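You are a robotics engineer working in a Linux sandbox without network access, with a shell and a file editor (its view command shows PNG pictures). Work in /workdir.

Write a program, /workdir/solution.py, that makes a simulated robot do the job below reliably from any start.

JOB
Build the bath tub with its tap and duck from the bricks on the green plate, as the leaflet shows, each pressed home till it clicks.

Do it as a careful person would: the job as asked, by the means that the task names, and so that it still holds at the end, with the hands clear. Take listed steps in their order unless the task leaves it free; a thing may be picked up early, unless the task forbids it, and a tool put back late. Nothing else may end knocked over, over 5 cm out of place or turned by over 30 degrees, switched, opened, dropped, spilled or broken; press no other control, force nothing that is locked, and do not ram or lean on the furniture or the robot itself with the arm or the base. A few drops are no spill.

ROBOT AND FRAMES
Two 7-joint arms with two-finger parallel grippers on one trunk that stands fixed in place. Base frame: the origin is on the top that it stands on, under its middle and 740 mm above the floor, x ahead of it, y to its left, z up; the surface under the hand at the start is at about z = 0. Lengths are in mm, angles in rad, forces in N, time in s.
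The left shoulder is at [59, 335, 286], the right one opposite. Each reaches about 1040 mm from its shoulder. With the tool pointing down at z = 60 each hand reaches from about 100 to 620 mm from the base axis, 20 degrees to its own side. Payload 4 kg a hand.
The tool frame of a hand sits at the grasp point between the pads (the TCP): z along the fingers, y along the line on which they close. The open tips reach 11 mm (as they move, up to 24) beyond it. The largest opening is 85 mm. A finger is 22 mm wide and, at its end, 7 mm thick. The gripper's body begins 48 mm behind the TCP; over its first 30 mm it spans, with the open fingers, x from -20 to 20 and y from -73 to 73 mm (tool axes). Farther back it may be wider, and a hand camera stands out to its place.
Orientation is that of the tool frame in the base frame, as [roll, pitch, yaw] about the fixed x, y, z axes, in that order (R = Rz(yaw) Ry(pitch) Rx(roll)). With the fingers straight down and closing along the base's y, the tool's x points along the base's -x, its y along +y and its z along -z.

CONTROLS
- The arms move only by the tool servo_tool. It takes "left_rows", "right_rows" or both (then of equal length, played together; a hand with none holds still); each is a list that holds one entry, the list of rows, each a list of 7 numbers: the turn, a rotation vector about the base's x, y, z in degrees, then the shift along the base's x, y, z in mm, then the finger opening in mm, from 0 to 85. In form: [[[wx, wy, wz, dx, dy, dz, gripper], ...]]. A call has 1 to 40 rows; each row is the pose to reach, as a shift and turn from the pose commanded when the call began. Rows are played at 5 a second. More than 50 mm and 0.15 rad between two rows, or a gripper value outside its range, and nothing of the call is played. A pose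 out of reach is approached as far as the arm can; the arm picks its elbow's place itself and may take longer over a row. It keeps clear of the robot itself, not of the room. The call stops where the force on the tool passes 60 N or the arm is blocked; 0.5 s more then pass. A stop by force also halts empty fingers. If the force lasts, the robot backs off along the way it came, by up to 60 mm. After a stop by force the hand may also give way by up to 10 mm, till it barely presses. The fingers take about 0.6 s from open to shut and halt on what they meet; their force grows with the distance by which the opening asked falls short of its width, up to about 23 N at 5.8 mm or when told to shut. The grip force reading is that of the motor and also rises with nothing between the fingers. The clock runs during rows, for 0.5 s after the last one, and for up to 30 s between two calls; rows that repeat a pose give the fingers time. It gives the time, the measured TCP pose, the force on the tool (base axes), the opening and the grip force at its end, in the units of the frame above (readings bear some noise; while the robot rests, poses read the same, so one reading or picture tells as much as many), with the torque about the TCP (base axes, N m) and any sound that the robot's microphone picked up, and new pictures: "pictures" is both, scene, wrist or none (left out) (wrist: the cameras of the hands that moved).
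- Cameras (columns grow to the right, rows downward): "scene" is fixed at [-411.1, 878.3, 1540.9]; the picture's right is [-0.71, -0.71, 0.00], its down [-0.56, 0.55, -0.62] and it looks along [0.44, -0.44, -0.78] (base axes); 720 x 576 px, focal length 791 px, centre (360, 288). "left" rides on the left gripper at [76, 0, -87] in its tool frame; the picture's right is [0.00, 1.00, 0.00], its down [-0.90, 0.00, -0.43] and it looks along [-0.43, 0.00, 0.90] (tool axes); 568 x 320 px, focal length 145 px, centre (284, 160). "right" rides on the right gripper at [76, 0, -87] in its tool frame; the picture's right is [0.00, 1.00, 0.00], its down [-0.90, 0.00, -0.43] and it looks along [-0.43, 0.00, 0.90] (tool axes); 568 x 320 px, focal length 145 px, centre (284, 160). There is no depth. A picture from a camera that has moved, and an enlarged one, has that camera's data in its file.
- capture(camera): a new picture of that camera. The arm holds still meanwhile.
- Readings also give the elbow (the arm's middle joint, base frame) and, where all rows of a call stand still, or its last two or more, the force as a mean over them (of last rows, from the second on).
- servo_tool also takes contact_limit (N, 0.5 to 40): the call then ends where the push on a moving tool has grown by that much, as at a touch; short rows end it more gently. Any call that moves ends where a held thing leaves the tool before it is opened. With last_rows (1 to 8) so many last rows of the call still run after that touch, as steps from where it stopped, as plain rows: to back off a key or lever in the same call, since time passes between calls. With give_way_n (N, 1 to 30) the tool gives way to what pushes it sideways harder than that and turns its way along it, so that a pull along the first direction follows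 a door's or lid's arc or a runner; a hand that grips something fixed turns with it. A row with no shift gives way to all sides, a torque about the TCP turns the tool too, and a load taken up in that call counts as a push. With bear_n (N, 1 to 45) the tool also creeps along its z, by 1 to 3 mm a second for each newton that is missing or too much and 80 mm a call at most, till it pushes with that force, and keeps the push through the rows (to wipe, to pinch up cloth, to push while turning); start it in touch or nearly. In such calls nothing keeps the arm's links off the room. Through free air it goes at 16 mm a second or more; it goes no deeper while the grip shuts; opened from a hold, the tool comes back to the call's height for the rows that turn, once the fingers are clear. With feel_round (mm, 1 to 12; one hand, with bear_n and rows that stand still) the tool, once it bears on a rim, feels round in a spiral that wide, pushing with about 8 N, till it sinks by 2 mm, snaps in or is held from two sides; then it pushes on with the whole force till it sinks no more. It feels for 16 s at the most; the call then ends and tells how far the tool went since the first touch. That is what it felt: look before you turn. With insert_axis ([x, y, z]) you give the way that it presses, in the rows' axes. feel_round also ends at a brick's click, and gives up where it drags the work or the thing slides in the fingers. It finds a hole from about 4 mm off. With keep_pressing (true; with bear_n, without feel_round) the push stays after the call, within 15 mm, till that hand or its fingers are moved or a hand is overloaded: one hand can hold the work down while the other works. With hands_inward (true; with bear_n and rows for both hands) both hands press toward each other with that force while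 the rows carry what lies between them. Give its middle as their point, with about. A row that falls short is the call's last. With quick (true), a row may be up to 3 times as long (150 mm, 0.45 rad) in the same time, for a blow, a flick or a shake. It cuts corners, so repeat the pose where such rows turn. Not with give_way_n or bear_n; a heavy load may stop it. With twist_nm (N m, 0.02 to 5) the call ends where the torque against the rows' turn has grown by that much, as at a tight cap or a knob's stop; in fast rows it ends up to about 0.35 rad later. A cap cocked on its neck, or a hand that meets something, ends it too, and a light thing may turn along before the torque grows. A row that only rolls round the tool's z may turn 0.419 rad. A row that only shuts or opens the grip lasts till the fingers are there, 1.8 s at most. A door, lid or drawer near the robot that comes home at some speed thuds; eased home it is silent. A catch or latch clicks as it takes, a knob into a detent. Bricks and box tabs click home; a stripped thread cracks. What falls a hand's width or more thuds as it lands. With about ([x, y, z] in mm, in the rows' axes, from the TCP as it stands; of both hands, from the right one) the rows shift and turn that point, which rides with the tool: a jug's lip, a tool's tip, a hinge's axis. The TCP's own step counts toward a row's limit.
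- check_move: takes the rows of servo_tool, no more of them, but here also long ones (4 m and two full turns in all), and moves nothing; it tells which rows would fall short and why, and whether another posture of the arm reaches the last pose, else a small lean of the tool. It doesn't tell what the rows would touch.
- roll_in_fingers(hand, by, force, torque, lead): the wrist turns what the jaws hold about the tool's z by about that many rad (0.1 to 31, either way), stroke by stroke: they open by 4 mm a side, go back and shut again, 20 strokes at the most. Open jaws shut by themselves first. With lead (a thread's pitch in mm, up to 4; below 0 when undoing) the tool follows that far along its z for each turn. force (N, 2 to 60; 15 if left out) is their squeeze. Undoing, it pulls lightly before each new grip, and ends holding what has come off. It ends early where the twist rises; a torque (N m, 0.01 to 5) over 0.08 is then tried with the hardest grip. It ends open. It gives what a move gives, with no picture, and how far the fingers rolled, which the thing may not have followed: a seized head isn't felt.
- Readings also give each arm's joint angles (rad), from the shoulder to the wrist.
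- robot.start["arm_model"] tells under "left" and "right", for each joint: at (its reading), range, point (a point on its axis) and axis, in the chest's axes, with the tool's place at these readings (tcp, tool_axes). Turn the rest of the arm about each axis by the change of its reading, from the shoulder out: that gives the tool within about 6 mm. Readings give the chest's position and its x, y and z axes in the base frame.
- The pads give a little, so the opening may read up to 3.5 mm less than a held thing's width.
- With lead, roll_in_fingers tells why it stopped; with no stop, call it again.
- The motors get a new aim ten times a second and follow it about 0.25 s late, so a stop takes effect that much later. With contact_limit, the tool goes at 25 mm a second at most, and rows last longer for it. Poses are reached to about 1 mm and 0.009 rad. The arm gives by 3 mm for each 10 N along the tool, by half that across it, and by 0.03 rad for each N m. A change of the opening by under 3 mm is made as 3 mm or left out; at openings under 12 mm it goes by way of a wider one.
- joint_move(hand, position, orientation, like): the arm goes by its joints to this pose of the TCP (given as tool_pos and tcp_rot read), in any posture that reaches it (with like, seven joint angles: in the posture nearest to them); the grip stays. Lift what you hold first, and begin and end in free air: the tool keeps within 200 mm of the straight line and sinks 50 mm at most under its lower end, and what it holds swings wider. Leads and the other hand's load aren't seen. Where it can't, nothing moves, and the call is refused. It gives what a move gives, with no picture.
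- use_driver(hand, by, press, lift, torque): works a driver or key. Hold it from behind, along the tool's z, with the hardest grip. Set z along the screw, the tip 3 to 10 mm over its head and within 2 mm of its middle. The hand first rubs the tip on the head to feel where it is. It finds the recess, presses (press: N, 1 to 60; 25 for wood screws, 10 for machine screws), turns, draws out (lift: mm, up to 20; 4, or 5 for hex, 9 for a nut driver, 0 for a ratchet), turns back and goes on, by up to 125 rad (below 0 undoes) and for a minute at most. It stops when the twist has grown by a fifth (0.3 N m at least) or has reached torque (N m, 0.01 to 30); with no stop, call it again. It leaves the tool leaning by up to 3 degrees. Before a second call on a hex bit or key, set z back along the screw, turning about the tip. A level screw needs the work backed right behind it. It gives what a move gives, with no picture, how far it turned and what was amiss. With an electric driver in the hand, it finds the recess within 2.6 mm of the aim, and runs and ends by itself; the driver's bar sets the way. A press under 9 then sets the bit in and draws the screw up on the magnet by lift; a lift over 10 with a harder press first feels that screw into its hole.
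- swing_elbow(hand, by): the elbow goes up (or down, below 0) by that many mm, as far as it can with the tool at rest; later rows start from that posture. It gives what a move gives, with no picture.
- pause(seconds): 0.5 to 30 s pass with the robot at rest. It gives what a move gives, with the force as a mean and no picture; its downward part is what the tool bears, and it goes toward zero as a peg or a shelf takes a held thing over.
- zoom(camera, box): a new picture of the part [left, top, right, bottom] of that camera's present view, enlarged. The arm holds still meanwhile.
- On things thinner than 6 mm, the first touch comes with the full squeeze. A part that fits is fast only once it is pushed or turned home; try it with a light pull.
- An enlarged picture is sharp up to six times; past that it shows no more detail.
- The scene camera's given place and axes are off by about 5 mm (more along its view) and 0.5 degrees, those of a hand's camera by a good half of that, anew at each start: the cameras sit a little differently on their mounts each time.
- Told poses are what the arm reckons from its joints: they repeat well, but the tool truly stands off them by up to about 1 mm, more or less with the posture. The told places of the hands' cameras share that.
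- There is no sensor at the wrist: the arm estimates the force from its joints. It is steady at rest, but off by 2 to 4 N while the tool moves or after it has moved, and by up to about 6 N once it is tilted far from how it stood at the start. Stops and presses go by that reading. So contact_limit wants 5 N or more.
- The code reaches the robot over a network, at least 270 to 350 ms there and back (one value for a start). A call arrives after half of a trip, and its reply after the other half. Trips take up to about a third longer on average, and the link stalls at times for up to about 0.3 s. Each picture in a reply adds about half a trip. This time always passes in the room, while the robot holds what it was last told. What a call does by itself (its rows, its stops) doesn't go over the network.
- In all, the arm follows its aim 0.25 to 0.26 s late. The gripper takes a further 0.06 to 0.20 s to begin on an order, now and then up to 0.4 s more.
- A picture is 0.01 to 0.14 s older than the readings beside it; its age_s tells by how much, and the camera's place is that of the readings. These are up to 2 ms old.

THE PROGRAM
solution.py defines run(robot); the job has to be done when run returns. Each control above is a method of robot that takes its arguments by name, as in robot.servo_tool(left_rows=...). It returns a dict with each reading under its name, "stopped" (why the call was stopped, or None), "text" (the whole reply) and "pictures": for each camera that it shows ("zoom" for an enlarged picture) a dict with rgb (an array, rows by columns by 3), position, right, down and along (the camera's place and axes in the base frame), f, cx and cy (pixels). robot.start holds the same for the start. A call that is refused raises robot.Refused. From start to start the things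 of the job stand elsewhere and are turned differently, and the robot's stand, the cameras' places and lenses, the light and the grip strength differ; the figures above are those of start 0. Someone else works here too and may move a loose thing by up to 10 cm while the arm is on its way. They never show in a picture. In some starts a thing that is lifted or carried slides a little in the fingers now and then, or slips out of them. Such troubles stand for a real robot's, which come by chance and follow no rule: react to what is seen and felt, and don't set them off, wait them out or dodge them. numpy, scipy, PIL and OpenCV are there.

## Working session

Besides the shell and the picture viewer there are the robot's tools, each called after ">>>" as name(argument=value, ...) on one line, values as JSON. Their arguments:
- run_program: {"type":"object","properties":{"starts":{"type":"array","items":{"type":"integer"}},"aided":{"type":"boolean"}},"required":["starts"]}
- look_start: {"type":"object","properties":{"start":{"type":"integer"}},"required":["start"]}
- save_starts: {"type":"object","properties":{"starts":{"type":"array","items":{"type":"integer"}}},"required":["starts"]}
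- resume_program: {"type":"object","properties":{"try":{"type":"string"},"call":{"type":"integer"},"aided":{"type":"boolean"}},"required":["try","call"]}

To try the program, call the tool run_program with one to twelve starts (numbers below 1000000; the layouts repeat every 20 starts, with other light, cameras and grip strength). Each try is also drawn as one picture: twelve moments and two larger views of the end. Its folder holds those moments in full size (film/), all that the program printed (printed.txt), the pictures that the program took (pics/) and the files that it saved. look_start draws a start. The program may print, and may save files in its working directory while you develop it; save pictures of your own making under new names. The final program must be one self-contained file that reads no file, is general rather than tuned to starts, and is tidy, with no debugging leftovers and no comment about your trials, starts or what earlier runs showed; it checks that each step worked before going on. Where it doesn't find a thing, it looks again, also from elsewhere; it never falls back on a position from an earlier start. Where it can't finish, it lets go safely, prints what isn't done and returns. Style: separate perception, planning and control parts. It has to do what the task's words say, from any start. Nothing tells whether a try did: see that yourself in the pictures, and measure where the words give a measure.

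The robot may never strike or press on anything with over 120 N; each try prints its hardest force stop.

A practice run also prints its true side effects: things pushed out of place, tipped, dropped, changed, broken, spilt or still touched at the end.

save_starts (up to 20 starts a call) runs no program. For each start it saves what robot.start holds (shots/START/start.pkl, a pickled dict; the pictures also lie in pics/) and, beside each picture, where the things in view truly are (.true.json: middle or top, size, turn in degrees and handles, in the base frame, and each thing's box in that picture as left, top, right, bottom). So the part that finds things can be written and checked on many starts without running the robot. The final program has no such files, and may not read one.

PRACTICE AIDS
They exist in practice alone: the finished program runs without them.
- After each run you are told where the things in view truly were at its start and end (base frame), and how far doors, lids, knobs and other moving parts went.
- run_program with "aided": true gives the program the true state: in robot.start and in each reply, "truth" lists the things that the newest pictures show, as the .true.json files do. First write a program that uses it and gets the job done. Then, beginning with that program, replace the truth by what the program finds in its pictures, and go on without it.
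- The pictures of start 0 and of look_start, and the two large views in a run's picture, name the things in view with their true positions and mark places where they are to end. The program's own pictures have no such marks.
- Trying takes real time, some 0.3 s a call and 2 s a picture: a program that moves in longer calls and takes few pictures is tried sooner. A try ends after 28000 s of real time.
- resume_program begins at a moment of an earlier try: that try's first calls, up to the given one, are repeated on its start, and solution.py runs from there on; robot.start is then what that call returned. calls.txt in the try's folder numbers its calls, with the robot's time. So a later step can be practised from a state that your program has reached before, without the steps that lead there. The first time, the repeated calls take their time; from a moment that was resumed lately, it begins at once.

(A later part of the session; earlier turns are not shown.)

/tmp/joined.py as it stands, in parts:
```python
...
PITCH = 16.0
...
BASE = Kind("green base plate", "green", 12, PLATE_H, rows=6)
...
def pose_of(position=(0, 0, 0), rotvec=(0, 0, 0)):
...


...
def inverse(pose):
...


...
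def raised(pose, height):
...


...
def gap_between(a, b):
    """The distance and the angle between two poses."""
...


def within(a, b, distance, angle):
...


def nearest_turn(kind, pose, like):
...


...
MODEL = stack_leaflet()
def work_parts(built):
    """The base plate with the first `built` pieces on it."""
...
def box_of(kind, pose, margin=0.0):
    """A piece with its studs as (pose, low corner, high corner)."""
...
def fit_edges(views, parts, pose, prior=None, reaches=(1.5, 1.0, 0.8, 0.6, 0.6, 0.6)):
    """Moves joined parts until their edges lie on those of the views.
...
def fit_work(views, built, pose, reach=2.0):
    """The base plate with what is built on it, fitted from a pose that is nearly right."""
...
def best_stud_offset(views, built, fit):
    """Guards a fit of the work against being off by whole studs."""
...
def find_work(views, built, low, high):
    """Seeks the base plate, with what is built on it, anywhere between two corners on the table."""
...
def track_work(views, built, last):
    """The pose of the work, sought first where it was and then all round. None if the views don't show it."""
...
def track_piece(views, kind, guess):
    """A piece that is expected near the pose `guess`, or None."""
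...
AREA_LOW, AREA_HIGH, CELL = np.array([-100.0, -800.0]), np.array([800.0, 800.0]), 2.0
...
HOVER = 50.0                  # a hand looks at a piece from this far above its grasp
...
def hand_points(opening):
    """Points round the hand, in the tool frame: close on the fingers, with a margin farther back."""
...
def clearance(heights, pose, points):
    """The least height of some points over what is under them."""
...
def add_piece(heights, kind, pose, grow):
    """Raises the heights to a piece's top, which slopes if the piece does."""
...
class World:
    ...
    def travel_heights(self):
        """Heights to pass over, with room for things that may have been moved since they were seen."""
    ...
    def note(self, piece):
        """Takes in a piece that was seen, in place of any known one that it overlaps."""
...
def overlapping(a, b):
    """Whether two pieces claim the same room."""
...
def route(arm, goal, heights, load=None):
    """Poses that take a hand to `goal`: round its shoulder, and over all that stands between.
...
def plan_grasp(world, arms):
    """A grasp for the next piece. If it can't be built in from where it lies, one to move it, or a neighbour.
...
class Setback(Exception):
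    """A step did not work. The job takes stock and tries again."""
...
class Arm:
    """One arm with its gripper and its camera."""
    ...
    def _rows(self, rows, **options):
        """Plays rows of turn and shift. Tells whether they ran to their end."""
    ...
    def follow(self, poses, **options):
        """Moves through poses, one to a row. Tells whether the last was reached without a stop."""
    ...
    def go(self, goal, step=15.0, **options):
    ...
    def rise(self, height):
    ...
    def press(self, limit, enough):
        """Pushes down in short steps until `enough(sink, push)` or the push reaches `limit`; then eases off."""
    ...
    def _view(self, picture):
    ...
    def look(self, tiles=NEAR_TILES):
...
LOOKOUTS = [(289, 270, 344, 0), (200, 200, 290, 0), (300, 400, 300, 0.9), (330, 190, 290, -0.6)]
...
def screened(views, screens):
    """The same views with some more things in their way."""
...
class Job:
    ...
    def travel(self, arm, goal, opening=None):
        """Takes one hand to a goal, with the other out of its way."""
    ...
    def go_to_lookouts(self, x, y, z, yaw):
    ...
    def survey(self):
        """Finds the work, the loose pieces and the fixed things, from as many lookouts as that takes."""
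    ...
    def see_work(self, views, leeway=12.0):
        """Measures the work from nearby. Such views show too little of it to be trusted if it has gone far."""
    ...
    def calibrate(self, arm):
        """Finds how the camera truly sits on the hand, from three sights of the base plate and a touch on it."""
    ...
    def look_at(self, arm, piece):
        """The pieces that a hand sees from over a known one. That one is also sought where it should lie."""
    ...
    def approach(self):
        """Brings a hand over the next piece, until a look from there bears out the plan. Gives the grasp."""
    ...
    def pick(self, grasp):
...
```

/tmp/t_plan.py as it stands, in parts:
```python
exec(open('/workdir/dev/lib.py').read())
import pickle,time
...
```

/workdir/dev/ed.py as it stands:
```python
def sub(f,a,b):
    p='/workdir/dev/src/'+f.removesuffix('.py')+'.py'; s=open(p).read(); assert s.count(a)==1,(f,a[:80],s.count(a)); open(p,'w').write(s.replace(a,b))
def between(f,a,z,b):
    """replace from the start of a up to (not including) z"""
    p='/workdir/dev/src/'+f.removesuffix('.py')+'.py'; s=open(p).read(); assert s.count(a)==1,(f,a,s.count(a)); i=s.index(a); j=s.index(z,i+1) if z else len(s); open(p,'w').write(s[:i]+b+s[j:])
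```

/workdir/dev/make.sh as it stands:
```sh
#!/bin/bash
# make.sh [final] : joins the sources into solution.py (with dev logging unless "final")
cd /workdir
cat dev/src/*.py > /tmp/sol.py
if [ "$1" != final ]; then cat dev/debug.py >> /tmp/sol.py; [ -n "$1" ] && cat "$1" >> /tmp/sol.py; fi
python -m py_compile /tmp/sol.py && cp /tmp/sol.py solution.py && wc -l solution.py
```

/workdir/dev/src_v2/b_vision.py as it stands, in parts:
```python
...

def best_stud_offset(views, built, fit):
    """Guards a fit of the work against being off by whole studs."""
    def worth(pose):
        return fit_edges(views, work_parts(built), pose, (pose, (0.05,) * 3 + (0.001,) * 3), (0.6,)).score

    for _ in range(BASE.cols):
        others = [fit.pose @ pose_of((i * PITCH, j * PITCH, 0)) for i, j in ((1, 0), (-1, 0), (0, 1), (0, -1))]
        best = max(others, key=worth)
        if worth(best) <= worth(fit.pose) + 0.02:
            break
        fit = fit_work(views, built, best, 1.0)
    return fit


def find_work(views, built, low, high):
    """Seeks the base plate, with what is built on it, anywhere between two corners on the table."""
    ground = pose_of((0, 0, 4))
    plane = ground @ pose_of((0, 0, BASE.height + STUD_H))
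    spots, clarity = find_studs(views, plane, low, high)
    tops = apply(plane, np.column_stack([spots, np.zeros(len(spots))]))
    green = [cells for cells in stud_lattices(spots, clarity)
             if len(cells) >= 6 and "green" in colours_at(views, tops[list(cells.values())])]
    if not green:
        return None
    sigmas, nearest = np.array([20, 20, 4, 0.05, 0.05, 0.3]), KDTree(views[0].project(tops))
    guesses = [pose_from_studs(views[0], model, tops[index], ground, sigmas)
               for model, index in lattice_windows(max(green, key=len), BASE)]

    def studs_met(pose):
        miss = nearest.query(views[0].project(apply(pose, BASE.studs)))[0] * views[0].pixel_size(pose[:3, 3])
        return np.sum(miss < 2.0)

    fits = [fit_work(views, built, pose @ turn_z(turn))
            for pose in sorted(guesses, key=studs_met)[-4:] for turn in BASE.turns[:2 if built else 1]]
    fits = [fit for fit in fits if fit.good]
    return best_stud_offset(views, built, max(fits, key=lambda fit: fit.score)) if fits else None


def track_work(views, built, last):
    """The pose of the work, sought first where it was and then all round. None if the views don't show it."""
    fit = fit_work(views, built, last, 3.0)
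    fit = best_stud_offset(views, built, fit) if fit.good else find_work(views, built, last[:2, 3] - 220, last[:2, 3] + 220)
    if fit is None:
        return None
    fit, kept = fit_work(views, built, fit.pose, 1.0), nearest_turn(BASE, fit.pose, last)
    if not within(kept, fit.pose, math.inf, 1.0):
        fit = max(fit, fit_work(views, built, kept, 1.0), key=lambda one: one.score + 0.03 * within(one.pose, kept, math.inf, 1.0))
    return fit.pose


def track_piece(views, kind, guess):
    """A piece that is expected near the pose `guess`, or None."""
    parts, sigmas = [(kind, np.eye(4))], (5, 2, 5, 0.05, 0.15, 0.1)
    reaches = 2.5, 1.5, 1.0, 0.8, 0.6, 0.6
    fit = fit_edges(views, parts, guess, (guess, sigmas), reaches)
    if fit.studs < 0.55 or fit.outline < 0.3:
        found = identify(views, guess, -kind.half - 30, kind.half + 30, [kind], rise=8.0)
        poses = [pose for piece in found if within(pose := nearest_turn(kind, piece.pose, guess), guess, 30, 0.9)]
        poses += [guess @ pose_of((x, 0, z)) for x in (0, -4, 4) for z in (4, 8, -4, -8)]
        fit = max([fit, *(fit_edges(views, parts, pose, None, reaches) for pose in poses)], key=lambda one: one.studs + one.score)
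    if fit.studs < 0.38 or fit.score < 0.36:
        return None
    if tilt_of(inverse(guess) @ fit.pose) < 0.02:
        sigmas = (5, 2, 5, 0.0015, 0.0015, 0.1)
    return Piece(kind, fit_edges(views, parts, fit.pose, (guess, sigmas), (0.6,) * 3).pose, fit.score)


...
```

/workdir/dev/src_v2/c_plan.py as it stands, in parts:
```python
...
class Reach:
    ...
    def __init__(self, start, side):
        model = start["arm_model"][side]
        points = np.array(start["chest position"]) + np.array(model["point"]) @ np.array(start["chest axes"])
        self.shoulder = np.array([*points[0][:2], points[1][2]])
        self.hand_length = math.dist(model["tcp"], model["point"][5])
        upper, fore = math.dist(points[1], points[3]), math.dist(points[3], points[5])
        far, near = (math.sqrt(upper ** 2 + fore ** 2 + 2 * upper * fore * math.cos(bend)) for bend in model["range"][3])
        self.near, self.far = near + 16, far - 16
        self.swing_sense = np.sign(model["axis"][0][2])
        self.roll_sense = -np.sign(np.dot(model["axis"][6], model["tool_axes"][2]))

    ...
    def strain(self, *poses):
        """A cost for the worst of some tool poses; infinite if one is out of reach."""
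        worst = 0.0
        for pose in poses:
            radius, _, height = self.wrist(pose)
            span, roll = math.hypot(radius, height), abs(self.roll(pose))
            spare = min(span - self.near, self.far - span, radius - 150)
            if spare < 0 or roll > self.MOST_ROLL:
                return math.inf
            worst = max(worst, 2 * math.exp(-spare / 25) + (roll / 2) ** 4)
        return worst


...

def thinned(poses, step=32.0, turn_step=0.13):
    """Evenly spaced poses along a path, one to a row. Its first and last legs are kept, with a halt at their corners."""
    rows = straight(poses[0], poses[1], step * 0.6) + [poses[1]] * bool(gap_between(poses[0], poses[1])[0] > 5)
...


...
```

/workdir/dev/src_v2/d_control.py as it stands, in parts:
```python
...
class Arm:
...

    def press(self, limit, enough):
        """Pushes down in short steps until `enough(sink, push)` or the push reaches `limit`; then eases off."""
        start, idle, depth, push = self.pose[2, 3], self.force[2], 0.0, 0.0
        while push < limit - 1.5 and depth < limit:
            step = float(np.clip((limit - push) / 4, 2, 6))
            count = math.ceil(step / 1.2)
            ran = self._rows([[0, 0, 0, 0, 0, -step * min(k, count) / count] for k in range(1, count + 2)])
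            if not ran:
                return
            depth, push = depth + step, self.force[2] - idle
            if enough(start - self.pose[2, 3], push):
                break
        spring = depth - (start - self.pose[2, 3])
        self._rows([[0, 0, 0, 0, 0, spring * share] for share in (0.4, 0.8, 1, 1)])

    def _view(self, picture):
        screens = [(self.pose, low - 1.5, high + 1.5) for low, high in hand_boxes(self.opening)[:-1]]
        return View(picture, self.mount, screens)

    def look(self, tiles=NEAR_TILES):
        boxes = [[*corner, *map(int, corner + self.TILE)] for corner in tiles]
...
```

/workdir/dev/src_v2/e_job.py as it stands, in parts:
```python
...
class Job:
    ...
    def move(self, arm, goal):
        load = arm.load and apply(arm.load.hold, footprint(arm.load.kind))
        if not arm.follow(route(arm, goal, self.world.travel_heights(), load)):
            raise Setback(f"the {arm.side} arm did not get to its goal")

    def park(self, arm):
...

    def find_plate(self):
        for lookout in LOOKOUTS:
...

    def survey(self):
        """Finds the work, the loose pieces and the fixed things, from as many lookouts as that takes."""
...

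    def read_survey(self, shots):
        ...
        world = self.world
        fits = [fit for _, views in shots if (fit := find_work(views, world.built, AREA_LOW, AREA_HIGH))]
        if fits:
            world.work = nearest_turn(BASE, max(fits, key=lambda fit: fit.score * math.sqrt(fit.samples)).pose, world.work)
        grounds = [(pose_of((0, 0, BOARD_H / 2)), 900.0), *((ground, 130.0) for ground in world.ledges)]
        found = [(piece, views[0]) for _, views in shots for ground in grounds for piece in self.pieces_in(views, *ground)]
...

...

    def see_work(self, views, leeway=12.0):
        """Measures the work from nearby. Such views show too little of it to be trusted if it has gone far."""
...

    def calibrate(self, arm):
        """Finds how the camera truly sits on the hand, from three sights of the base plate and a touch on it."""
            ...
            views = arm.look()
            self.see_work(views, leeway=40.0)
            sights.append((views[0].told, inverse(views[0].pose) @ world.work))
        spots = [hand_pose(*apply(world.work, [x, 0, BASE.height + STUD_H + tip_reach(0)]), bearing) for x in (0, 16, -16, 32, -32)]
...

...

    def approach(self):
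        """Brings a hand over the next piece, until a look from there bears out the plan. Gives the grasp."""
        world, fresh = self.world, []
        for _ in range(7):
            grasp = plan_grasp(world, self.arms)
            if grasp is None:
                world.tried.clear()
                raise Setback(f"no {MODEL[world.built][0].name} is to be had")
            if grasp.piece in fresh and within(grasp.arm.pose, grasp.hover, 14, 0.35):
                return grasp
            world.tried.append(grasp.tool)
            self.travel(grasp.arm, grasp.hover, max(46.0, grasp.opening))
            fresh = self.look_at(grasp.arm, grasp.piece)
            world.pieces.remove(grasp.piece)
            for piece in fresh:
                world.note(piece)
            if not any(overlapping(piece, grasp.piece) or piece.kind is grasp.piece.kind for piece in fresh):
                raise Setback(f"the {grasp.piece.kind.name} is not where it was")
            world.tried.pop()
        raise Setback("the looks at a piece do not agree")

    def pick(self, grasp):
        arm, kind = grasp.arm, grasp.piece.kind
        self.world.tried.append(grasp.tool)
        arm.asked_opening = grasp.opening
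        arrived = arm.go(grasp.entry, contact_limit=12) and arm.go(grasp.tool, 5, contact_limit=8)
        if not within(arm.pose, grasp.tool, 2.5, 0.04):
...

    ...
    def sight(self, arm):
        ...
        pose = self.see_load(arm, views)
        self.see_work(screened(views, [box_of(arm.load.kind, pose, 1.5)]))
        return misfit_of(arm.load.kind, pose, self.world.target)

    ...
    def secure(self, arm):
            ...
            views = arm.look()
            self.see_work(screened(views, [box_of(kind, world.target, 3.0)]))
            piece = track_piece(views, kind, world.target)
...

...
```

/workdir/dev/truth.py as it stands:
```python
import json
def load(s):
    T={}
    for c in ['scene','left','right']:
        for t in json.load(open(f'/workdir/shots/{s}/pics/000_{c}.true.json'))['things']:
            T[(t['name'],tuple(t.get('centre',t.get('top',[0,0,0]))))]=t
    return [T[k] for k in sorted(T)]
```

```bash
cd /workdir; cat > /tmp/e2.py <<'E'
import sys; sys.path.insert(0,'/workdir/dev')
from ed import *
# --- near tracking of the work
between('b_vision','def best_stud_offset(views, built, fit):','def find_work(','''def better_stud_offset(views, built, fit, margin):
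    """A pose one stud away from a fit of the work that the views bear out better by `margin`, or None."""
    def worth(pose):
        return fit_edges(views, work_parts(built), pose, (pose, (0.05,) * 3 + (0.001,) * 3), (0.6,)).score

    best = max((fit.pose @ pose_of((i * PITCH, j * PITCH, 0)) for i, j in ((1, 0), (-1, 0), (0, 1), (0, -1))), key=worth)
    return best if worth(best) > worth(fit.pose) + margin else None


''')
sub('b_vision','''    fits = [fit for fit in fits if fit.good]
    return best_stud_offset(views, built, max(fits, key=lambda fit: fit.score)) if fits else None
''','''    fit = max((fit for fit in fits if fit.good), key=lambda fit: fit.score, default=None)
    for _ in range(BASE.cols if fit else 0):
        if (pose := better_stud_offset(views, built, fit, 0.02)) is None:
            break
        fit = fit_work(views, built, pose, 1.0)
    return fit
''')
between('b_vision','def track_work(views, built, last):','def track_piece(','''def track_work(views, built, last):
    """The pose of the work if it lies within a few millimetres of where it was, else None.

    Near views show too little of it to find it anywhere else.
    """
    fits = []
    for x, y in itertools.product((0, 3.5, -3.5), repeat=2):
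        fits.append(fit_work(views, built, last @ pose_of((x, y, 0)), 2.5))
        if fits[-1].studs > 0.6:
            break
    fit = fit_work(views, built, max(fits, key=lambda one: one.studs).pose, 1.0)
    return fit.pose if fit.studs > 0.5 and fit.outline > 0.35 and better_stud_offset(views, built, fit, 0.04) is None else None


''')
between('e_job','    def find_plate(self):','    def survey(self):','''    def seek_work(self, looks):
        """Finds the work wherever it lies, in the best of some looks from high up. Tells whether it did."""
        world = self.world
        fits = [fit for views in looks if (fit := find_work(views, world.built, AREA_LOW, AREA_HIGH))]
        if fits:
            pose = max(fits, key=lambda fit: fit.score * math.sqrt(fit.samples)).pose
            world.work = pose if world.work is None else nearest_turn(BASE, pose, world.work)
        return bool(fits)

    def find_plate(self):
        for lookout in LOOKOUTS:
            self.go_to_lookouts(*lookout)
            if any(self.seek_work([arm.look(Arm.FAR_TILES)]) for arm in self.arms):
                return
        raise Setback("the base plate is not to be seen")

''')
sub('e_job','''        fits = [fit for _, views in shots if (fit := find_work(views, world.built, AREA_LOW, AREA_HIGH))]
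        if fits:
            world.work = nearest_turn(BASE, max(fits, key=lambda fit: fit.score * math.sqrt(fit.samples)).pose, world.work)
        grounds''','''        self.seek_work([views for _, views in shots])
        grounds''')
between('e_job','    def see_work(self, views, leeway=12.0):','    def calibrate(self, arm):','''    def see_work(self, arm, views):
        """Measures the work in a hand's views from nearby. If it is gone, the hand looks for it from higher up."""
        pose = track_work(views, self.world.built, self.world.work)
        if pose is None:
            arm.rise(90)
            self.seek_work([arm.look(Arm.FAR_TILES)])
            raise Setback("the base plate is not where it was")
        self.world.work = pose

''')
sub('e_job','''            self.see_work(views, leeway=40.0)
''','''            if not self.seek_work([views]):
                raise Setback("the base plate is not where it was")
            world.work = fit_work(views, 0, world.work, 1.0).pose
''')
sub('e_job','self.see_work(screened(views, [box_of(arm.load.kind, pose, 1.5)]))','self.see_work(arm, screened(views, [box_of(arm.load.kind, pose, 1.5)]))')
sub('e_job','self.see_work(screened(views, [box_of(kind, world.target, 3.0)]))','self.see_work(arm, screened(views, [box_of(kind, world.target, 3.0)]))')
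# --- set-down checks the height at which the piece comes to rest
sub('e_job','''        world.tried.pop()
        if hold is load.hold and (piece := track_piece(arm.look(), load.kind, arm.pose @ hold)):
            hold = inverse(arm.pose) @ piece.pose
            tool = spot @ inverse(hold)
        if arm.go(raised(tool, 10), contact_limit=8):
            arm.go(raised(tool, -10), 2, contact_limit=5)
''','''        piece = hold is load.hold and track_piece(arm.look(), load.kind, arm.pose @ hold)
        if piece:
            hold = inverse(arm.pose) @ piece.pose
            tool = spot @ inverse(hold)
        if arm.go(raised(tool, 10), contact_limit=8):
            arm.go(raised(tool, -10), 2, contact_limit=5)
        if piece and arm.pose[2, 3] > tool[2, 3] + 9:
            add_piece(world.fixed, load.kind, arm.pose @ hold, 30)
            arm.rise(HOVER)
            raise Setback(f"something is in the way of the {load.kind.name}")
        world.tried.pop()
''')
# --- no second look by the same hand
between('e_job','    def approach(self):','    def pick(self, grasp):','''    def approach(self):
        """Brings a hand over the next piece, until a look by that hand bears out the plan. Gives the grasp."""
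        world, looker, fresh = self.world, None, []
        for _ in range(5):
            grasp = plan_grasp(world, self.arms)
            if grasp is None:
                world.tried.clear()
                raise Setback(f"no {MODEL[world.built][0].name} is to be had")
            world.tried.append(grasp.tool)
            if not within(grasp.arm.pose, grasp.hover, 14, 0.35) or grasp.arm is not looker:
                self.travel(grasp.arm, grasp.hover, max(46.0, grasp.opening))
            if grasp.arm is looker and grasp.piece in fresh:
                return grasp
            looker, fresh = grasp.arm, self.look_at(grasp.arm, grasp.piece)
            world.pieces.remove(grasp.piece)
            for piece in fresh:
                world.note(piece)
            if not any(overlapping(piece, grasp.piece) or piece.kind is grasp.piece.kind for piece in fresh):
                raise Setback(f"the {grasp.piece.kind.name} is not where it was")
            world.tried.pop()
        raise Setback("the looks at a piece do not agree")

''')
sub('e_job','''        self.world.tried.append(grasp.tool)
        arm.asked_opening = grasp.opening
''','''        arm.asked_opening = grasp.opening
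''')
# --- pressing without a sideways push
between('d_control','    def press(self, limit, enough):','    def _view(self, picture):','''    def press(self, limit, enough):
        """Pushes down in short steps until `enough(sink, push)` or the push reaches `limit`; then eases off.

        An arm that gives under a load also strays outward, so its aim is led a little inward.
        """
        start, idle, depth, push = self.pose[2, 3], self.force[2], 0.0, 0.0
        inward = self.reach.shoulder[:2] - self.pose[:2, 3]
        way = np.array([0, 0, 0, *(0.13 * inward / np.linalg.norm(inward)), -1])
        while push < limit - 1.5 and depth < limit:
            step = float(np.clip((limit - push) / 4, 2, 6))
            count = math.ceil(step / 1.2)
            if not self._rows([way * step * min(k, count) / count for k in range(1, count + 2)]):
                return
            depth, push = depth + step, self.force[2] - idle
            if enough(start - self.pose[2, 3], push):
                break
        spring = depth - (start - self.pose[2, 3])
        self._rows([-way * spring * share for share in (0.4, 0.8, 1, 1)])

''')
# --- keeping away from the other arm's shoulder
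sub('c_plan','''        self.hand_length = ''','''        self.other_shoulder = self.shoulder * [1, -1, 1]
        self.hand_length = ''')
sub('c_plan','''            spare = min(span - self.near, self.far - span, radius - 150)
''','''            beside = math.dist((pose[:3, 3] - self.hand_length * pose[:3, 2])[:2], self.other_shoulder[:2])
            spare = min(span - self.near, self.far - span, radius - 150, beside - 110)
''')
sub('c_plan','''def thinned(poses''','''def turning_stops(arm, goal, heights):
    """Stops on a hand's way that keep it from turning while it is close to the other arm's shoulder."""
    stops = []
    for end in (arm.pose, goal) if gap_between(arm.pose, goal)[1] > 0.2 else ():
        if math.dist(end[:2, 3], arm.reach.other_shoulder[:2]) < 200:
            way = np.array([330, 0]) - end[:2, 3]
            stop = pose_of((*180 * way / np.linalg.norm(way), 0)) @ end
            stops.append(raised(stop, max(0.0, 35 - clearance(heights, stop, hand_points(round(arm.opening))))))
    return stops


def thinned(poses''')
sub('e_job','''        if not arm.follow(route(arm, goal, self.world.travel_heights(), load)):
            raise Setback(f"the {arm.side} arm did not get to its goal")
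''','''        heights = self.world.travel_heights()
        for stop in [*turning_stops(arm, goal, heights), goal]:
            if not arm.follow(route(arm, stop, heights, load)):
                raise Setback(f"the {arm.side} arm did not get to its goal")
''')
E
python /tmp/e2.py && dev/make.sh && time python dev/t_plan.py | sed 's/\[\] //' | cut -c1-260
```

```text
1813 solution.py
0 2.3s L R R R L R R [L lean17 light blue 2x4 plate [484, 364]->[390, 220]] L R L R L L R
1 2.1s L L R L R R L R L R [L lean34 grey 2x3 plate [172, 437]->[350, 240]] L L L R
2 2.2s L R R R L L L L L R [L lean43 grey 2x3 plate [169, 277]->[330, 220]] L L L R
3 2.1s L L R R L R L L R L R R L R
4 2.8s L [L lean17 pink round brick [280, 424]->[350, 260]] L R L L [R lean26 white 2x4 brick [217, -408]->[350, -240]] R L R R R R R L R
5 2.2s L R R L L L L L R L [L lean34 grey 2x3 plate [172, 424]->[350, 240]] L L L R
6 2.9s L R R L L L L R R [R lean9 grey round brick [303, -367]->[350, -240]] R [R lean17 grey 2x3 plate [158, 315]->[330, 220]] L L L L
7 2.5s L L R R L R L [L lean9 light blue 2x4 plate [184, -314]->[330, -220]] R R R [L lean43 grey 2x3 plate [170, 330]->[330, 220]] L L R R
8 2.8s L L R L L L L L L [R lean17 grey round brick [297, -361]->[350, -240]] R [R lean9 grey 2x3 plate [161, 288]->[330, 220]] L L L R
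9 2.6s ['yellow 2x2 brick'] L L R L R L R [L lean9 light blue 2x4 plate [430, 368]->[350, 240]] L R L [L62 lean26 grey 2x3 plate [160, 376]->[330, 220]] L [L lean17 yellow 2x3 brick [274, 441]->[350, 240]] L [L lean17 orange 2x3 plate [165, -348]->[330, -220]]
10 2.9s L L R R L L L L L [R lean17 grey round brick [237, -421]->[350, -240]] R [R62 lean9 grey 2x3 plate [160, 348]->[330, 220]] L L L R
11 2.0s L L R L L L R L R L R L R R
12 2.4s L R R R L L L L R L [L lean17 grey 2x3 plate [192, 483]->[350, 240]] L [L lean17 yellow 2x3 brick [271, 380]->[350, 240]] L R R
13 2.4s ['yellow 2x2 brick'] L L R L L [R lean17 white 2x4 brick [265, -374]->[350, -220]] R R [L lean9 light blue 2x4 plate [468, 355]->[390, 220]] L R L R L L NONE
14 3.1s L L R R L L L R L [R lean26 grey round brick [203, -406]->[350, -240]] R [R62 lean9 grey 2x3 plate [160, 285]->[330, 220]] L [L lean26 yellow 2x3 brick [268, 421]->[350, 240]] L L R
15 3.5s L [L lean17 pink round brick [266, 410]->[350, 260]] L R L L L L L R [R lean17 grey round brick [282, -370]->[350, -240]] R R L [R62 lean26 orange 2x3 plate [200, -415]->[350, -240]] R L
16 2.6s L L R L L L L L R L [L62 lean34 grey 2x3 plate [160, 355]->[330, 220]] L [L lean17 yellow 2x3 brick [243, 413]->[350, 240]] L [R lean43 orange 2x3 plate [161, -421]->[350, -240]] R R
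17 2.4s L L R L41 L [R78 lean9 white 2x4 brick [304, -367]->[350, -240]] R L L R R [R62 lean9 grey 2x3 plate [176, 296]->[330, 220]] L L L L
18 1.8s ['grey round brick'] L L R L L [R lean17 white 2x4 brick [275, -404]->[350, -240]] R L L R NONE R L L R
19 1.5s ['grey round brick'] L L R L R L L L R NONE R L L R
real	0m50.320s
user	0m50.148s
sys	0m0.313s
```

```bash
cd /workdir; ls; ls runs | tail -15; wc -l dev/src/*.py dev/debug.py; cat dev/make.sh; cat dev/debug.py
```

```text
dev
pics
runs
shots
solution.py
start0
017_start104
017_start105
017_start111
017_start113
017_start114
018_start200
018_start201
018_start203
018_start207
018_start209
018_start212
018_start215
018_start216
018_start218
018_start219
  170 dev/src/a_model.py
  564 dev/src/b_vision.py
  423 dev/src/c_plan.py
  135 dev/src/d_control.py
  449 dev/src/e_job.py
   72 dev/debug.py
 1813 total
#!/bin/bash
# make.sh [final] : joins the sources into solution.py (with dev logging unless "final")
cd /workdir
cat dev/src/*.py > /tmp/sol.py
if [ "$1" != final ]; then cat dev/debug.py >> /tmp/sol.py; [ -n "$1" ] && cat "$1" >> /tmp/sol.py; fi
python -m py_compile /tmp/sol.py && cp /tmp/sol.py solution.py && wc -l solution.py


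# ---------------------------------------------------------------- dev logging (not in the final file)
import functools, time, traceback, pickle
np.set_printoptions(precision=2, suppress=True, linewidth=220)
_LOG = open("log.txt", "w"); _S = dict(n=0, clock=0, pics=0, truth=None, job=None)
def _log(*a): print(f"[{_S['n']} {_S['clock']:.0f}s p{_S['pics']}]", *a, file=_LOG, flush=True)
def _p(pose): return f"{np.round(pose[:3,3],1).tolist()} yaw{math.degrees(yaw_of(pose)):.1f} t{math.degrees(tilt_of(pose)):.1f}"
def _d(a, b):
    o = inverse(b) @ a
    return f"{np.round(o[:3,3],2).tolist()} r{np.round(np.degrees(rotvec_of(o)),2).tolist()}"
def _wrap(owner, name, before=None, after=None):
    get = (lambda: owner[name]) if isinstance(owner, dict) else (lambda: getattr(owner, name))
    f = get()
    @functools.wraps(f)
    def g(*a, **k):
        if before: before(*a, **k)
        try: r = f(*a, **k)
        except Setback as e:
            if not getattr(e, "logged", 0): e.logged = 1; _log("SETBACK in", name, ":", e)
            raise
        if after: after(r, *a, **k)
        return r
    owner.__setitem__(name, g) if isinstance(owner, dict) else setattr(owner, name, g)
def _after_call(r, arm, name, **k):
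    _S["n"] += 1; _S["clock"] = r.get("clock", _S["clock"])
    if r.get("truth"): _S["truth"] = r["truth"]
    if name == "servo_tool":
        rows = k[arm.side + "_rows"][0]
        _log(f"  . {arm.side[0]} {len(rows)}r {np.round(rows[-1][3:6],1).tolist()} -> {_p(arm.pose)} F{arm.force} o{arm.opening:.1f} g{r.get(arm.side+'_grasp_force')}",
             r.get("stopped") or "", r.get("heard") or "", (np.round(arm.joints, 1).tolist() if len(rows) > 12 else ""))
    elif name == "joint_move":
        _log("  . joint_move", arm.side, _p(arm.pose), np.round(arm.joints, 1).tolist(), r.get("stopped") or "")
    else:
        _S["pics"] += 1
        if r.get("heard"): _log("  . heard", r["heard"])
_wrap(Arm, "_call", after=_after_call)
def _fit(r, views, parts, pose, prior=None, reaches=None): _S["fit"] = r
_wrap(globals(), "fit_edges", after=_fit)
_wrap(globals(), "track_work", after=lambda r, v, b, last: _log("  work", None if r is None else (_p(r) + " moved " + _d(r, last)), f"{_S['fit'].studs:.2f}/{_S['fit'].outline:.2f} n{_S['fit'].samples}"))
_wrap(globals(), "track_piece", after=lambda r, v, kind, guess: _log("  piece", None if r is None else _d(r.pose, guess), f"{_S['fit'].studs:.2f}/{_S['fit'].outline:.2f} n{_S['fit'].samples}"))
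_wrap(globals(), "solve_mount", after=lambda r, s, h: _log("MOUNT", _d(r[0], np.eye(4)), "plate", _p(r[1]), f"misfit {r[2]:.2f}"))
_wrap(globals(), "plan_grasp", after=lambda g, *a: _log("plan", g and f"{g.arm.side} {g.piece.kind.name} at {_p(g.piece.pose)} s{g.piece.score:.2f} direct={g.direct} open{g.opening} tool {_p(g.tool)}"))
_wrap(globals(), "plan_set_down", after=lambda p, *a: _log("set down at", p is not None and _p(p)))
def _survey(r, job, shots):
    w = job.world
    _log("SURVEY work", _p(w.work), "board", None if w.board is None else w.board.round().tolist(), "missing", [k.name for k in w.missing])
    for p in w.pieces: _log("     -", p.kind.name, _p(p.pose), f"{p.score:.2f}")
_wrap(Job, "read_survey", after=_survey)
_wrap(Job, "sight", after=lambda r, job, arm: _log("  sight: piece in target", _d(arm.pose @ arm.load.hold, job.world.target), "tips in piece", apply(inverse(arm.load.hold), [0, 0, tip_reach(arm.load.width)])))
_wrap(Job, "advance", before=lambda job: _log(f"===== {job.world.built} {MODEL[job.world.built][0].name}"))
_wrap(Job, "secure", before=lambda job, *a: _log("secure; clicks", job.clicks), after=lambda r, job, *a: _log("built", job.world.built))
_wrap(Arm, "press", before=lambda arm, limit, e: _log("press", limit))
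for _n in ("take_stock", "pick", "place", "set_down", "push_home", "approach", "calibrate"):
    _wrap(Job, _n, before=functools.partial(lambda n, *a, **k: _log(n), _n))
def _before_release(arm, gap):
    job = _S["job"]
    if BIAS and job.unchecked and job.clicks:
        try:
            job.sight.__wrapped__(job, arm)
            t = job.world.target; o = inverse(t) @ arm.pose @ arm.load.hold
            _log("BIAS", arm.side, job.world.built, _d(arm.pose @ arm.load.hold, t), "camera at", round(math.degrees(yaw_of(inverse(t) @ arm.pose))))
        except Setback: pass
BIAS = True
_wrap(Arm, "release", before=_before_release)
_wrap(Job, "build", before=lambda job: _S.update(job=job))
_run = run
def run(robot):
    t = time.time()
    try: _run(robot)
    except Exception: _log(traceback.format_exc()); raise
    _log("END real", round(time.time() - t), "cpu", round(time.process_time()))
```

```bash
cd /workdir; cat dev/src/a_model.py dev/src/d_control.py
```

```text
"""Builds the brick bath tub of the leaflet on the green base plate.

Parts of this file: the model, perception, planning, control, and the job itself.
Lengths are in mm, angles in rad. A pose is a 4 x 4 matrix. A piece's own frame lies in
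the middle of its underside, with x along its length and z up through its studs.
"""
import contextlib
import copy
import itertools
import math
from collections import Counter
from dataclasses import dataclass
from functools import lru_cache

import cv2
import numpy as np
from scipy.optimize import least_squares
from scipy.spatial import KDTree
from scipy.spatial.transform import Rotation

# ======================================================================================
# The model
# ======================================================================================

PITCH = 16.0
BRICK_H, PLATE_H, STUD_H = 19.2, 6.4, 4.35
STUD_R, HOLE_R = 4.67, 2.92
PLAY = 0.2                    # a piece is this much smaller than its share of the stud grid


@dataclass(frozen=True)
class Kind:
    """A sort of piece."""
    name: str
    colour: str
    cols: int
    height: float
    rows: int = 2
    round: bool = False

    @property
    def half(self):
        return np.array([self.cols * PITCH - PLAY, self.rows * PITCH - PLAY]) / 2

    @property
    def studs(self):
        """Middles of the studs' tops."""
        return np.array([[(i - (self.cols - 1) / 2) * PITCH, (j - (self.rows - 1) / 2) * PITCH,
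                          self.height + STUD_H] for i in range(self.cols) for j in range(self.rows)])

    @property
    def turns(self):
        """Turns about z that leave the piece looking the same."""
        count = 4 if self.cols == self.rows else 2
        return [2 * math.pi * k / count for k in range(count)]


BASE = Kind("green base plate", "green", 12, PLATE_H, rows=6)
FOOT = Kind("pink round brick", "pink", 2, BRICK_H, round=True)
WHITE_8 = Kind("white 2x8 brick", "white", 8, BRICK_H)
WHITE_4 = Kind("white 2x4 brick", "white", 4, BRICK_H)
WHITE_2 = Kind("white 2x2 brick", "white", 2, BRICK_H)
WATER = Kind("light blue 2x4 plate", "blue", 4, PLATE_H)
PIPE = Kind("grey round brick", "grey", 2, BRICK_H, round=True)
SPOUT = Kind("grey 2x3 plate", "grey", 3, PLATE_H)
BODY = Kind("yellow 2x3 brick", "yellow", 3, BRICK_H)
BEAK = Kind("orange 2x3 plate", "orange", 3, PLATE_H)
HEAD = Kind("yellow 2x2 brick", "yellow", 2, BRICK_H)

# The leaflet in its order: each piece with the first of the base plate's twelve stud
# columns that it covers. All pieces lie along the plate's two middle rows.
LEAFLET = [(FOOT, 2), (FOOT, 8), (WHITE_8, 2), (WHITE_4, 1), (WHITE_2, 5), (WHITE_4, 7),
           (WATER, 3), (WATER, 7), (PIPE, 1), (PIPE, 1), (SPOUT, 1), (BODY, 7), (BEAK, 6), (HEAD, 7)]
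KINDS = list(dict.fromkeys(kind for kind, _ in LEAFLET))


def pose_of(position=(0, 0, 0), rotvec=(0, 0, 0)):
    pose = np.eye(4)
    pose[:3, :3] = Rotation.from_rotvec(np.array(rotvec, float)).as_matrix()
    pose[:3, 3] = position
    return pose


def turn_z(angle):
    return pose_of(rotvec=(0, 0, angle))


def inverse(pose):
    result = np.eye(4)
    result[:3, :3] = pose[:3, :3].T
    result[:3, 3] = -pose[:3, :3].T @ pose[:3, 3]
    return result


def apply(pose, points):
    return np.asarray(points, float) @ pose[:3, :3].T + pose[:3, 3]


def rotvec_of(pose):
    return Rotation.from_matrix(pose[:3, :3]).as_rotvec()


def yaw_of(pose):
    return math.atan2(pose[1, 0], pose[0, 0])


def tilt_of(pose):
    return math.acos(min(1.0, abs(pose[2, 2])))


def wrap(angle):
    return (angle + math.pi) % (2 * math.pi) - math.pi


def raised(pose, height):
    return pose_of((0, 0, height)) @ pose


def upright(pose):
    return pose_of(pose[:3, 3], (0, 0, yaw_of(pose)))


def gap_between(a, b):
    """The distance and the angle between two poses."""
    return np.linalg.norm(a[:3, 3] - b[:3, 3]), np.linalg.norm(rotvec_of(inverse(a) @ b))


def within(a, b, distance, angle):
    return all(np.less(gap_between(a, b), (distance, angle)))


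def nearest_turn(kind, pose, like):
    return min((pose @ turn_z(turn) for turn in kind.turns), key=lambda other: gap_between(other, like)[1])


def stack_leaflet():
    """Each piece of the leaflet with its pose on the base plate."""
    level = np.full(BASE.cols, BASE.height)
    parts = []
    for kind, first in LEAFLET:
        foot = level[first:first + kind.cols].max()
        level[first:first + kind.cols] = foot + kind.height
        parts.append((kind, pose_of(((first + (kind.cols - BASE.cols) / 2) * PITCH, 0, foot))))
    return parts


MODEL = stack_leaflet()


def work_parts(built):
    """The base plate with the first `built` pieces on it."""
    return [(BASE, np.eye(4)), *MODEL[:built]]


def corners_of(kind, pose):
    return apply(pose, list(itertools.product(*zip([*-kind.half, 0], [*kind.half, kind.height + STUD_H]))))


@dataclass(eq=False)
class Piece:
    """A piece as it was seen."""
    kind: Kind
    pose: np.ndarray
    score: float = 1.0

    @property
    def middle(self):
        return apply(self.pose, [0, 0, self.kind.height / 2])


# ======================================================================================
# Control
# ======================================================================================

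class Setback(Exception):
    """A step did not work. The job takes stock and tries again."""


@dataclass
class Load:
    """The piece in a hand."""
    kind: Kind
    hold: np.ndarray      # its pose in the tool frame
    width: float


class Arm:
    """One arm with its gripper and its camera."""

    TILE = np.array([142, 80])                  # the part of the camera's picture that one enlargement takes
    NEAR_TILES = [(213, 72), (213, 144)]        # between and before the fingers
    FAR_TILES = [(left, top) for left in (146, 280) for top in (0, 72, 144)]

    def __init__(self, robot, side):
        self.robot, self.side = robot, side
        self.reach = Reach(robot.start, side)
        self.clicks = 0           # joints heard to go home, less those heard to come apart
        self.mount = np.eye(4)
        self.load = None
        self._read(robot.start)
        self.asked_opening = min(85.0, self.opening)

    def _read(self, reply):
        heard = str(reply.get("heard", ""))
        self.clicks += heard.count("click") - heard.count("pop")
        if f"{self.side}_tool_pos" in reply:
            turn = Rotation.from_euler("xyz", reply[f"{self.side}_tcp_rot"]).as_rotvec()
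            self.pose = pose_of(reply[f"{self.side}_tool_pos"], turn)
            self.force = np.array(reply[f"{self.side}_ft_force"], float)
            self.opening = float(np.clip(reply[f"{self.side}_opening"], 0, 85))
            self.joints = reply[f"{self.side}_joint angles"]

    def _call(self, name, **arguments):
        try:
            reply = getattr(self.robot, name)(**arguments)
        except self.robot.Refused as refusal:
            raise Setback(f"the {self.side} arm refused a call: {refusal}") from refusal
        self._read(reply)
        return reply

    def _rows(self, rows, **options):
        """Plays rows of turn and shift. Tells whether they ran to their end."""
        rows = [[*map(float, row), float(self.asked_opening)] for row in rows]
        reply = self._call("servo_tool", **{f"{self.side}_rows": [rows]}, **options)
        if self.load and not self.holds(self.load.width):
            kind, self.load = self.load.kind, None
            raise Setback(f"the {kind.name} slipped out of the fingers")
        return not reply["stopped"]

    def holds(self, width):
        return -4.5 < self.opening - width < 3

    def follow(self, poses, **options):
        """Moves through poses, one to a row. Tells whether the last was reached without a stop."""
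        poses = [*poses, poses[-1]]
        while poses:
            turns = (rotvec_of(pose @ inverse(self.pose)) for pose in poses[:40])
            rows = [[*np.degrees(turn), *(pose[:3, 3] - self.pose[:3, 3])]
                    for pose, turn in zip(poses, itertools.takewhile(lambda turn: np.linalg.norm(turn) < 2.7, turns))]
            if not (self._rows(rows, **options) and within(self.pose, poses[len(rows) - 1], 7, 0.06)):
                return False
            poses = poses[len(rows):]
        return True

    def go(self, goal, step=15.0, **options):
        return self.follow(straight(self.pose, goal, step), **options)

    def settle(self, goal):
        """Comes down onto a near goal from straight above, since the arm leaves out steps of under a millimetre."""
        above = raised(goal, max(3.0, self.pose[2, 3] - goal[2, 3]))
        poses = [*straight(self.pose, above, 6), *straight(above, goal, 4)]
        return self.follow(poses, **({"contact_limit": 8} if len(poses) > 3 else {}))

    def shift(self, step):
        return self.go(pose_of(step) @ self.pose)

    def rise(self, height):
        return self.shift((0, 0, height))

    def untwist(self):
        """With the hand high up: undoes the twist that the upper arm gathers as it moves about."""
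        if abs(self.joints[2]) > 1.0:
            with contextlib.suppress(Setback):
                self._call("joint_move", hand=self.side, position=self.pose[:3, 3].tolist(), like=self.reach.plain_posture(self.pose),
                           orientation=Rotation.from_matrix(self.pose[:3, :3]).as_euler("xyz").tolist())

    def grip(self, opening):
        self.asked_opening = opening
        self._rows([np.zeros(6)] * 2)

    def release(self, gap):
        width, self.load = self.load.width, None
        self.grip(min(85.0, width + gap))

    def press(self, limit, enough):
        """Pushes down in short steps until `enough(sink, push)` or the push reaches `limit`; then eases off.

        An arm that gives under a load also strays outward, so its aim is led a little inward.
        """
        start, idle, depth, push = self.pose[2, 3], self.force[2], 0.0, 0.0
        inward = self.reach.shoulder[:2] - self.pose[:2, 3]
        way = np.array([0, 0, 0, *(0.13 * inward / np.linalg.norm(inward)), -1])
        while push < limit - 1.5 and depth < limit:
            step = float(np.clip((limit - push) / 4, 2, 6))
            count = math.ceil(step / 1.2)
            if not self._rows([way * step * min(k, count) / count for k in range(1, count + 2)]):
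                return
            depth, push = depth + step, self.force[2] - idle
            if enough(start - self.pose[2, 3], push):
                break
        spring = depth - (start - self.pose[2, 3])
        self._rows([-way * spring * share for share in (0.4, 0.8, 1, 1)])

    def _view(self, picture):
        screens = [(self.pose, low - 1.5, high + 1.5) for low, high in hand_boxes(self.opening)[:-1]]
        return View(picture, self.mount, screens)

    def look(self, tiles=NEAR_TILES):
        boxes = [[*corner, *map(int, corner + self.TILE)] for corner in tiles]
        return [self._view(self._call("zoom", camera=self.side, box=box)["pictures"]["zoom"]) for box in boxes]

    def look_wide(self):
        return self._view(self._call("capture", camera=self.side)["pictures"][self.side])
```

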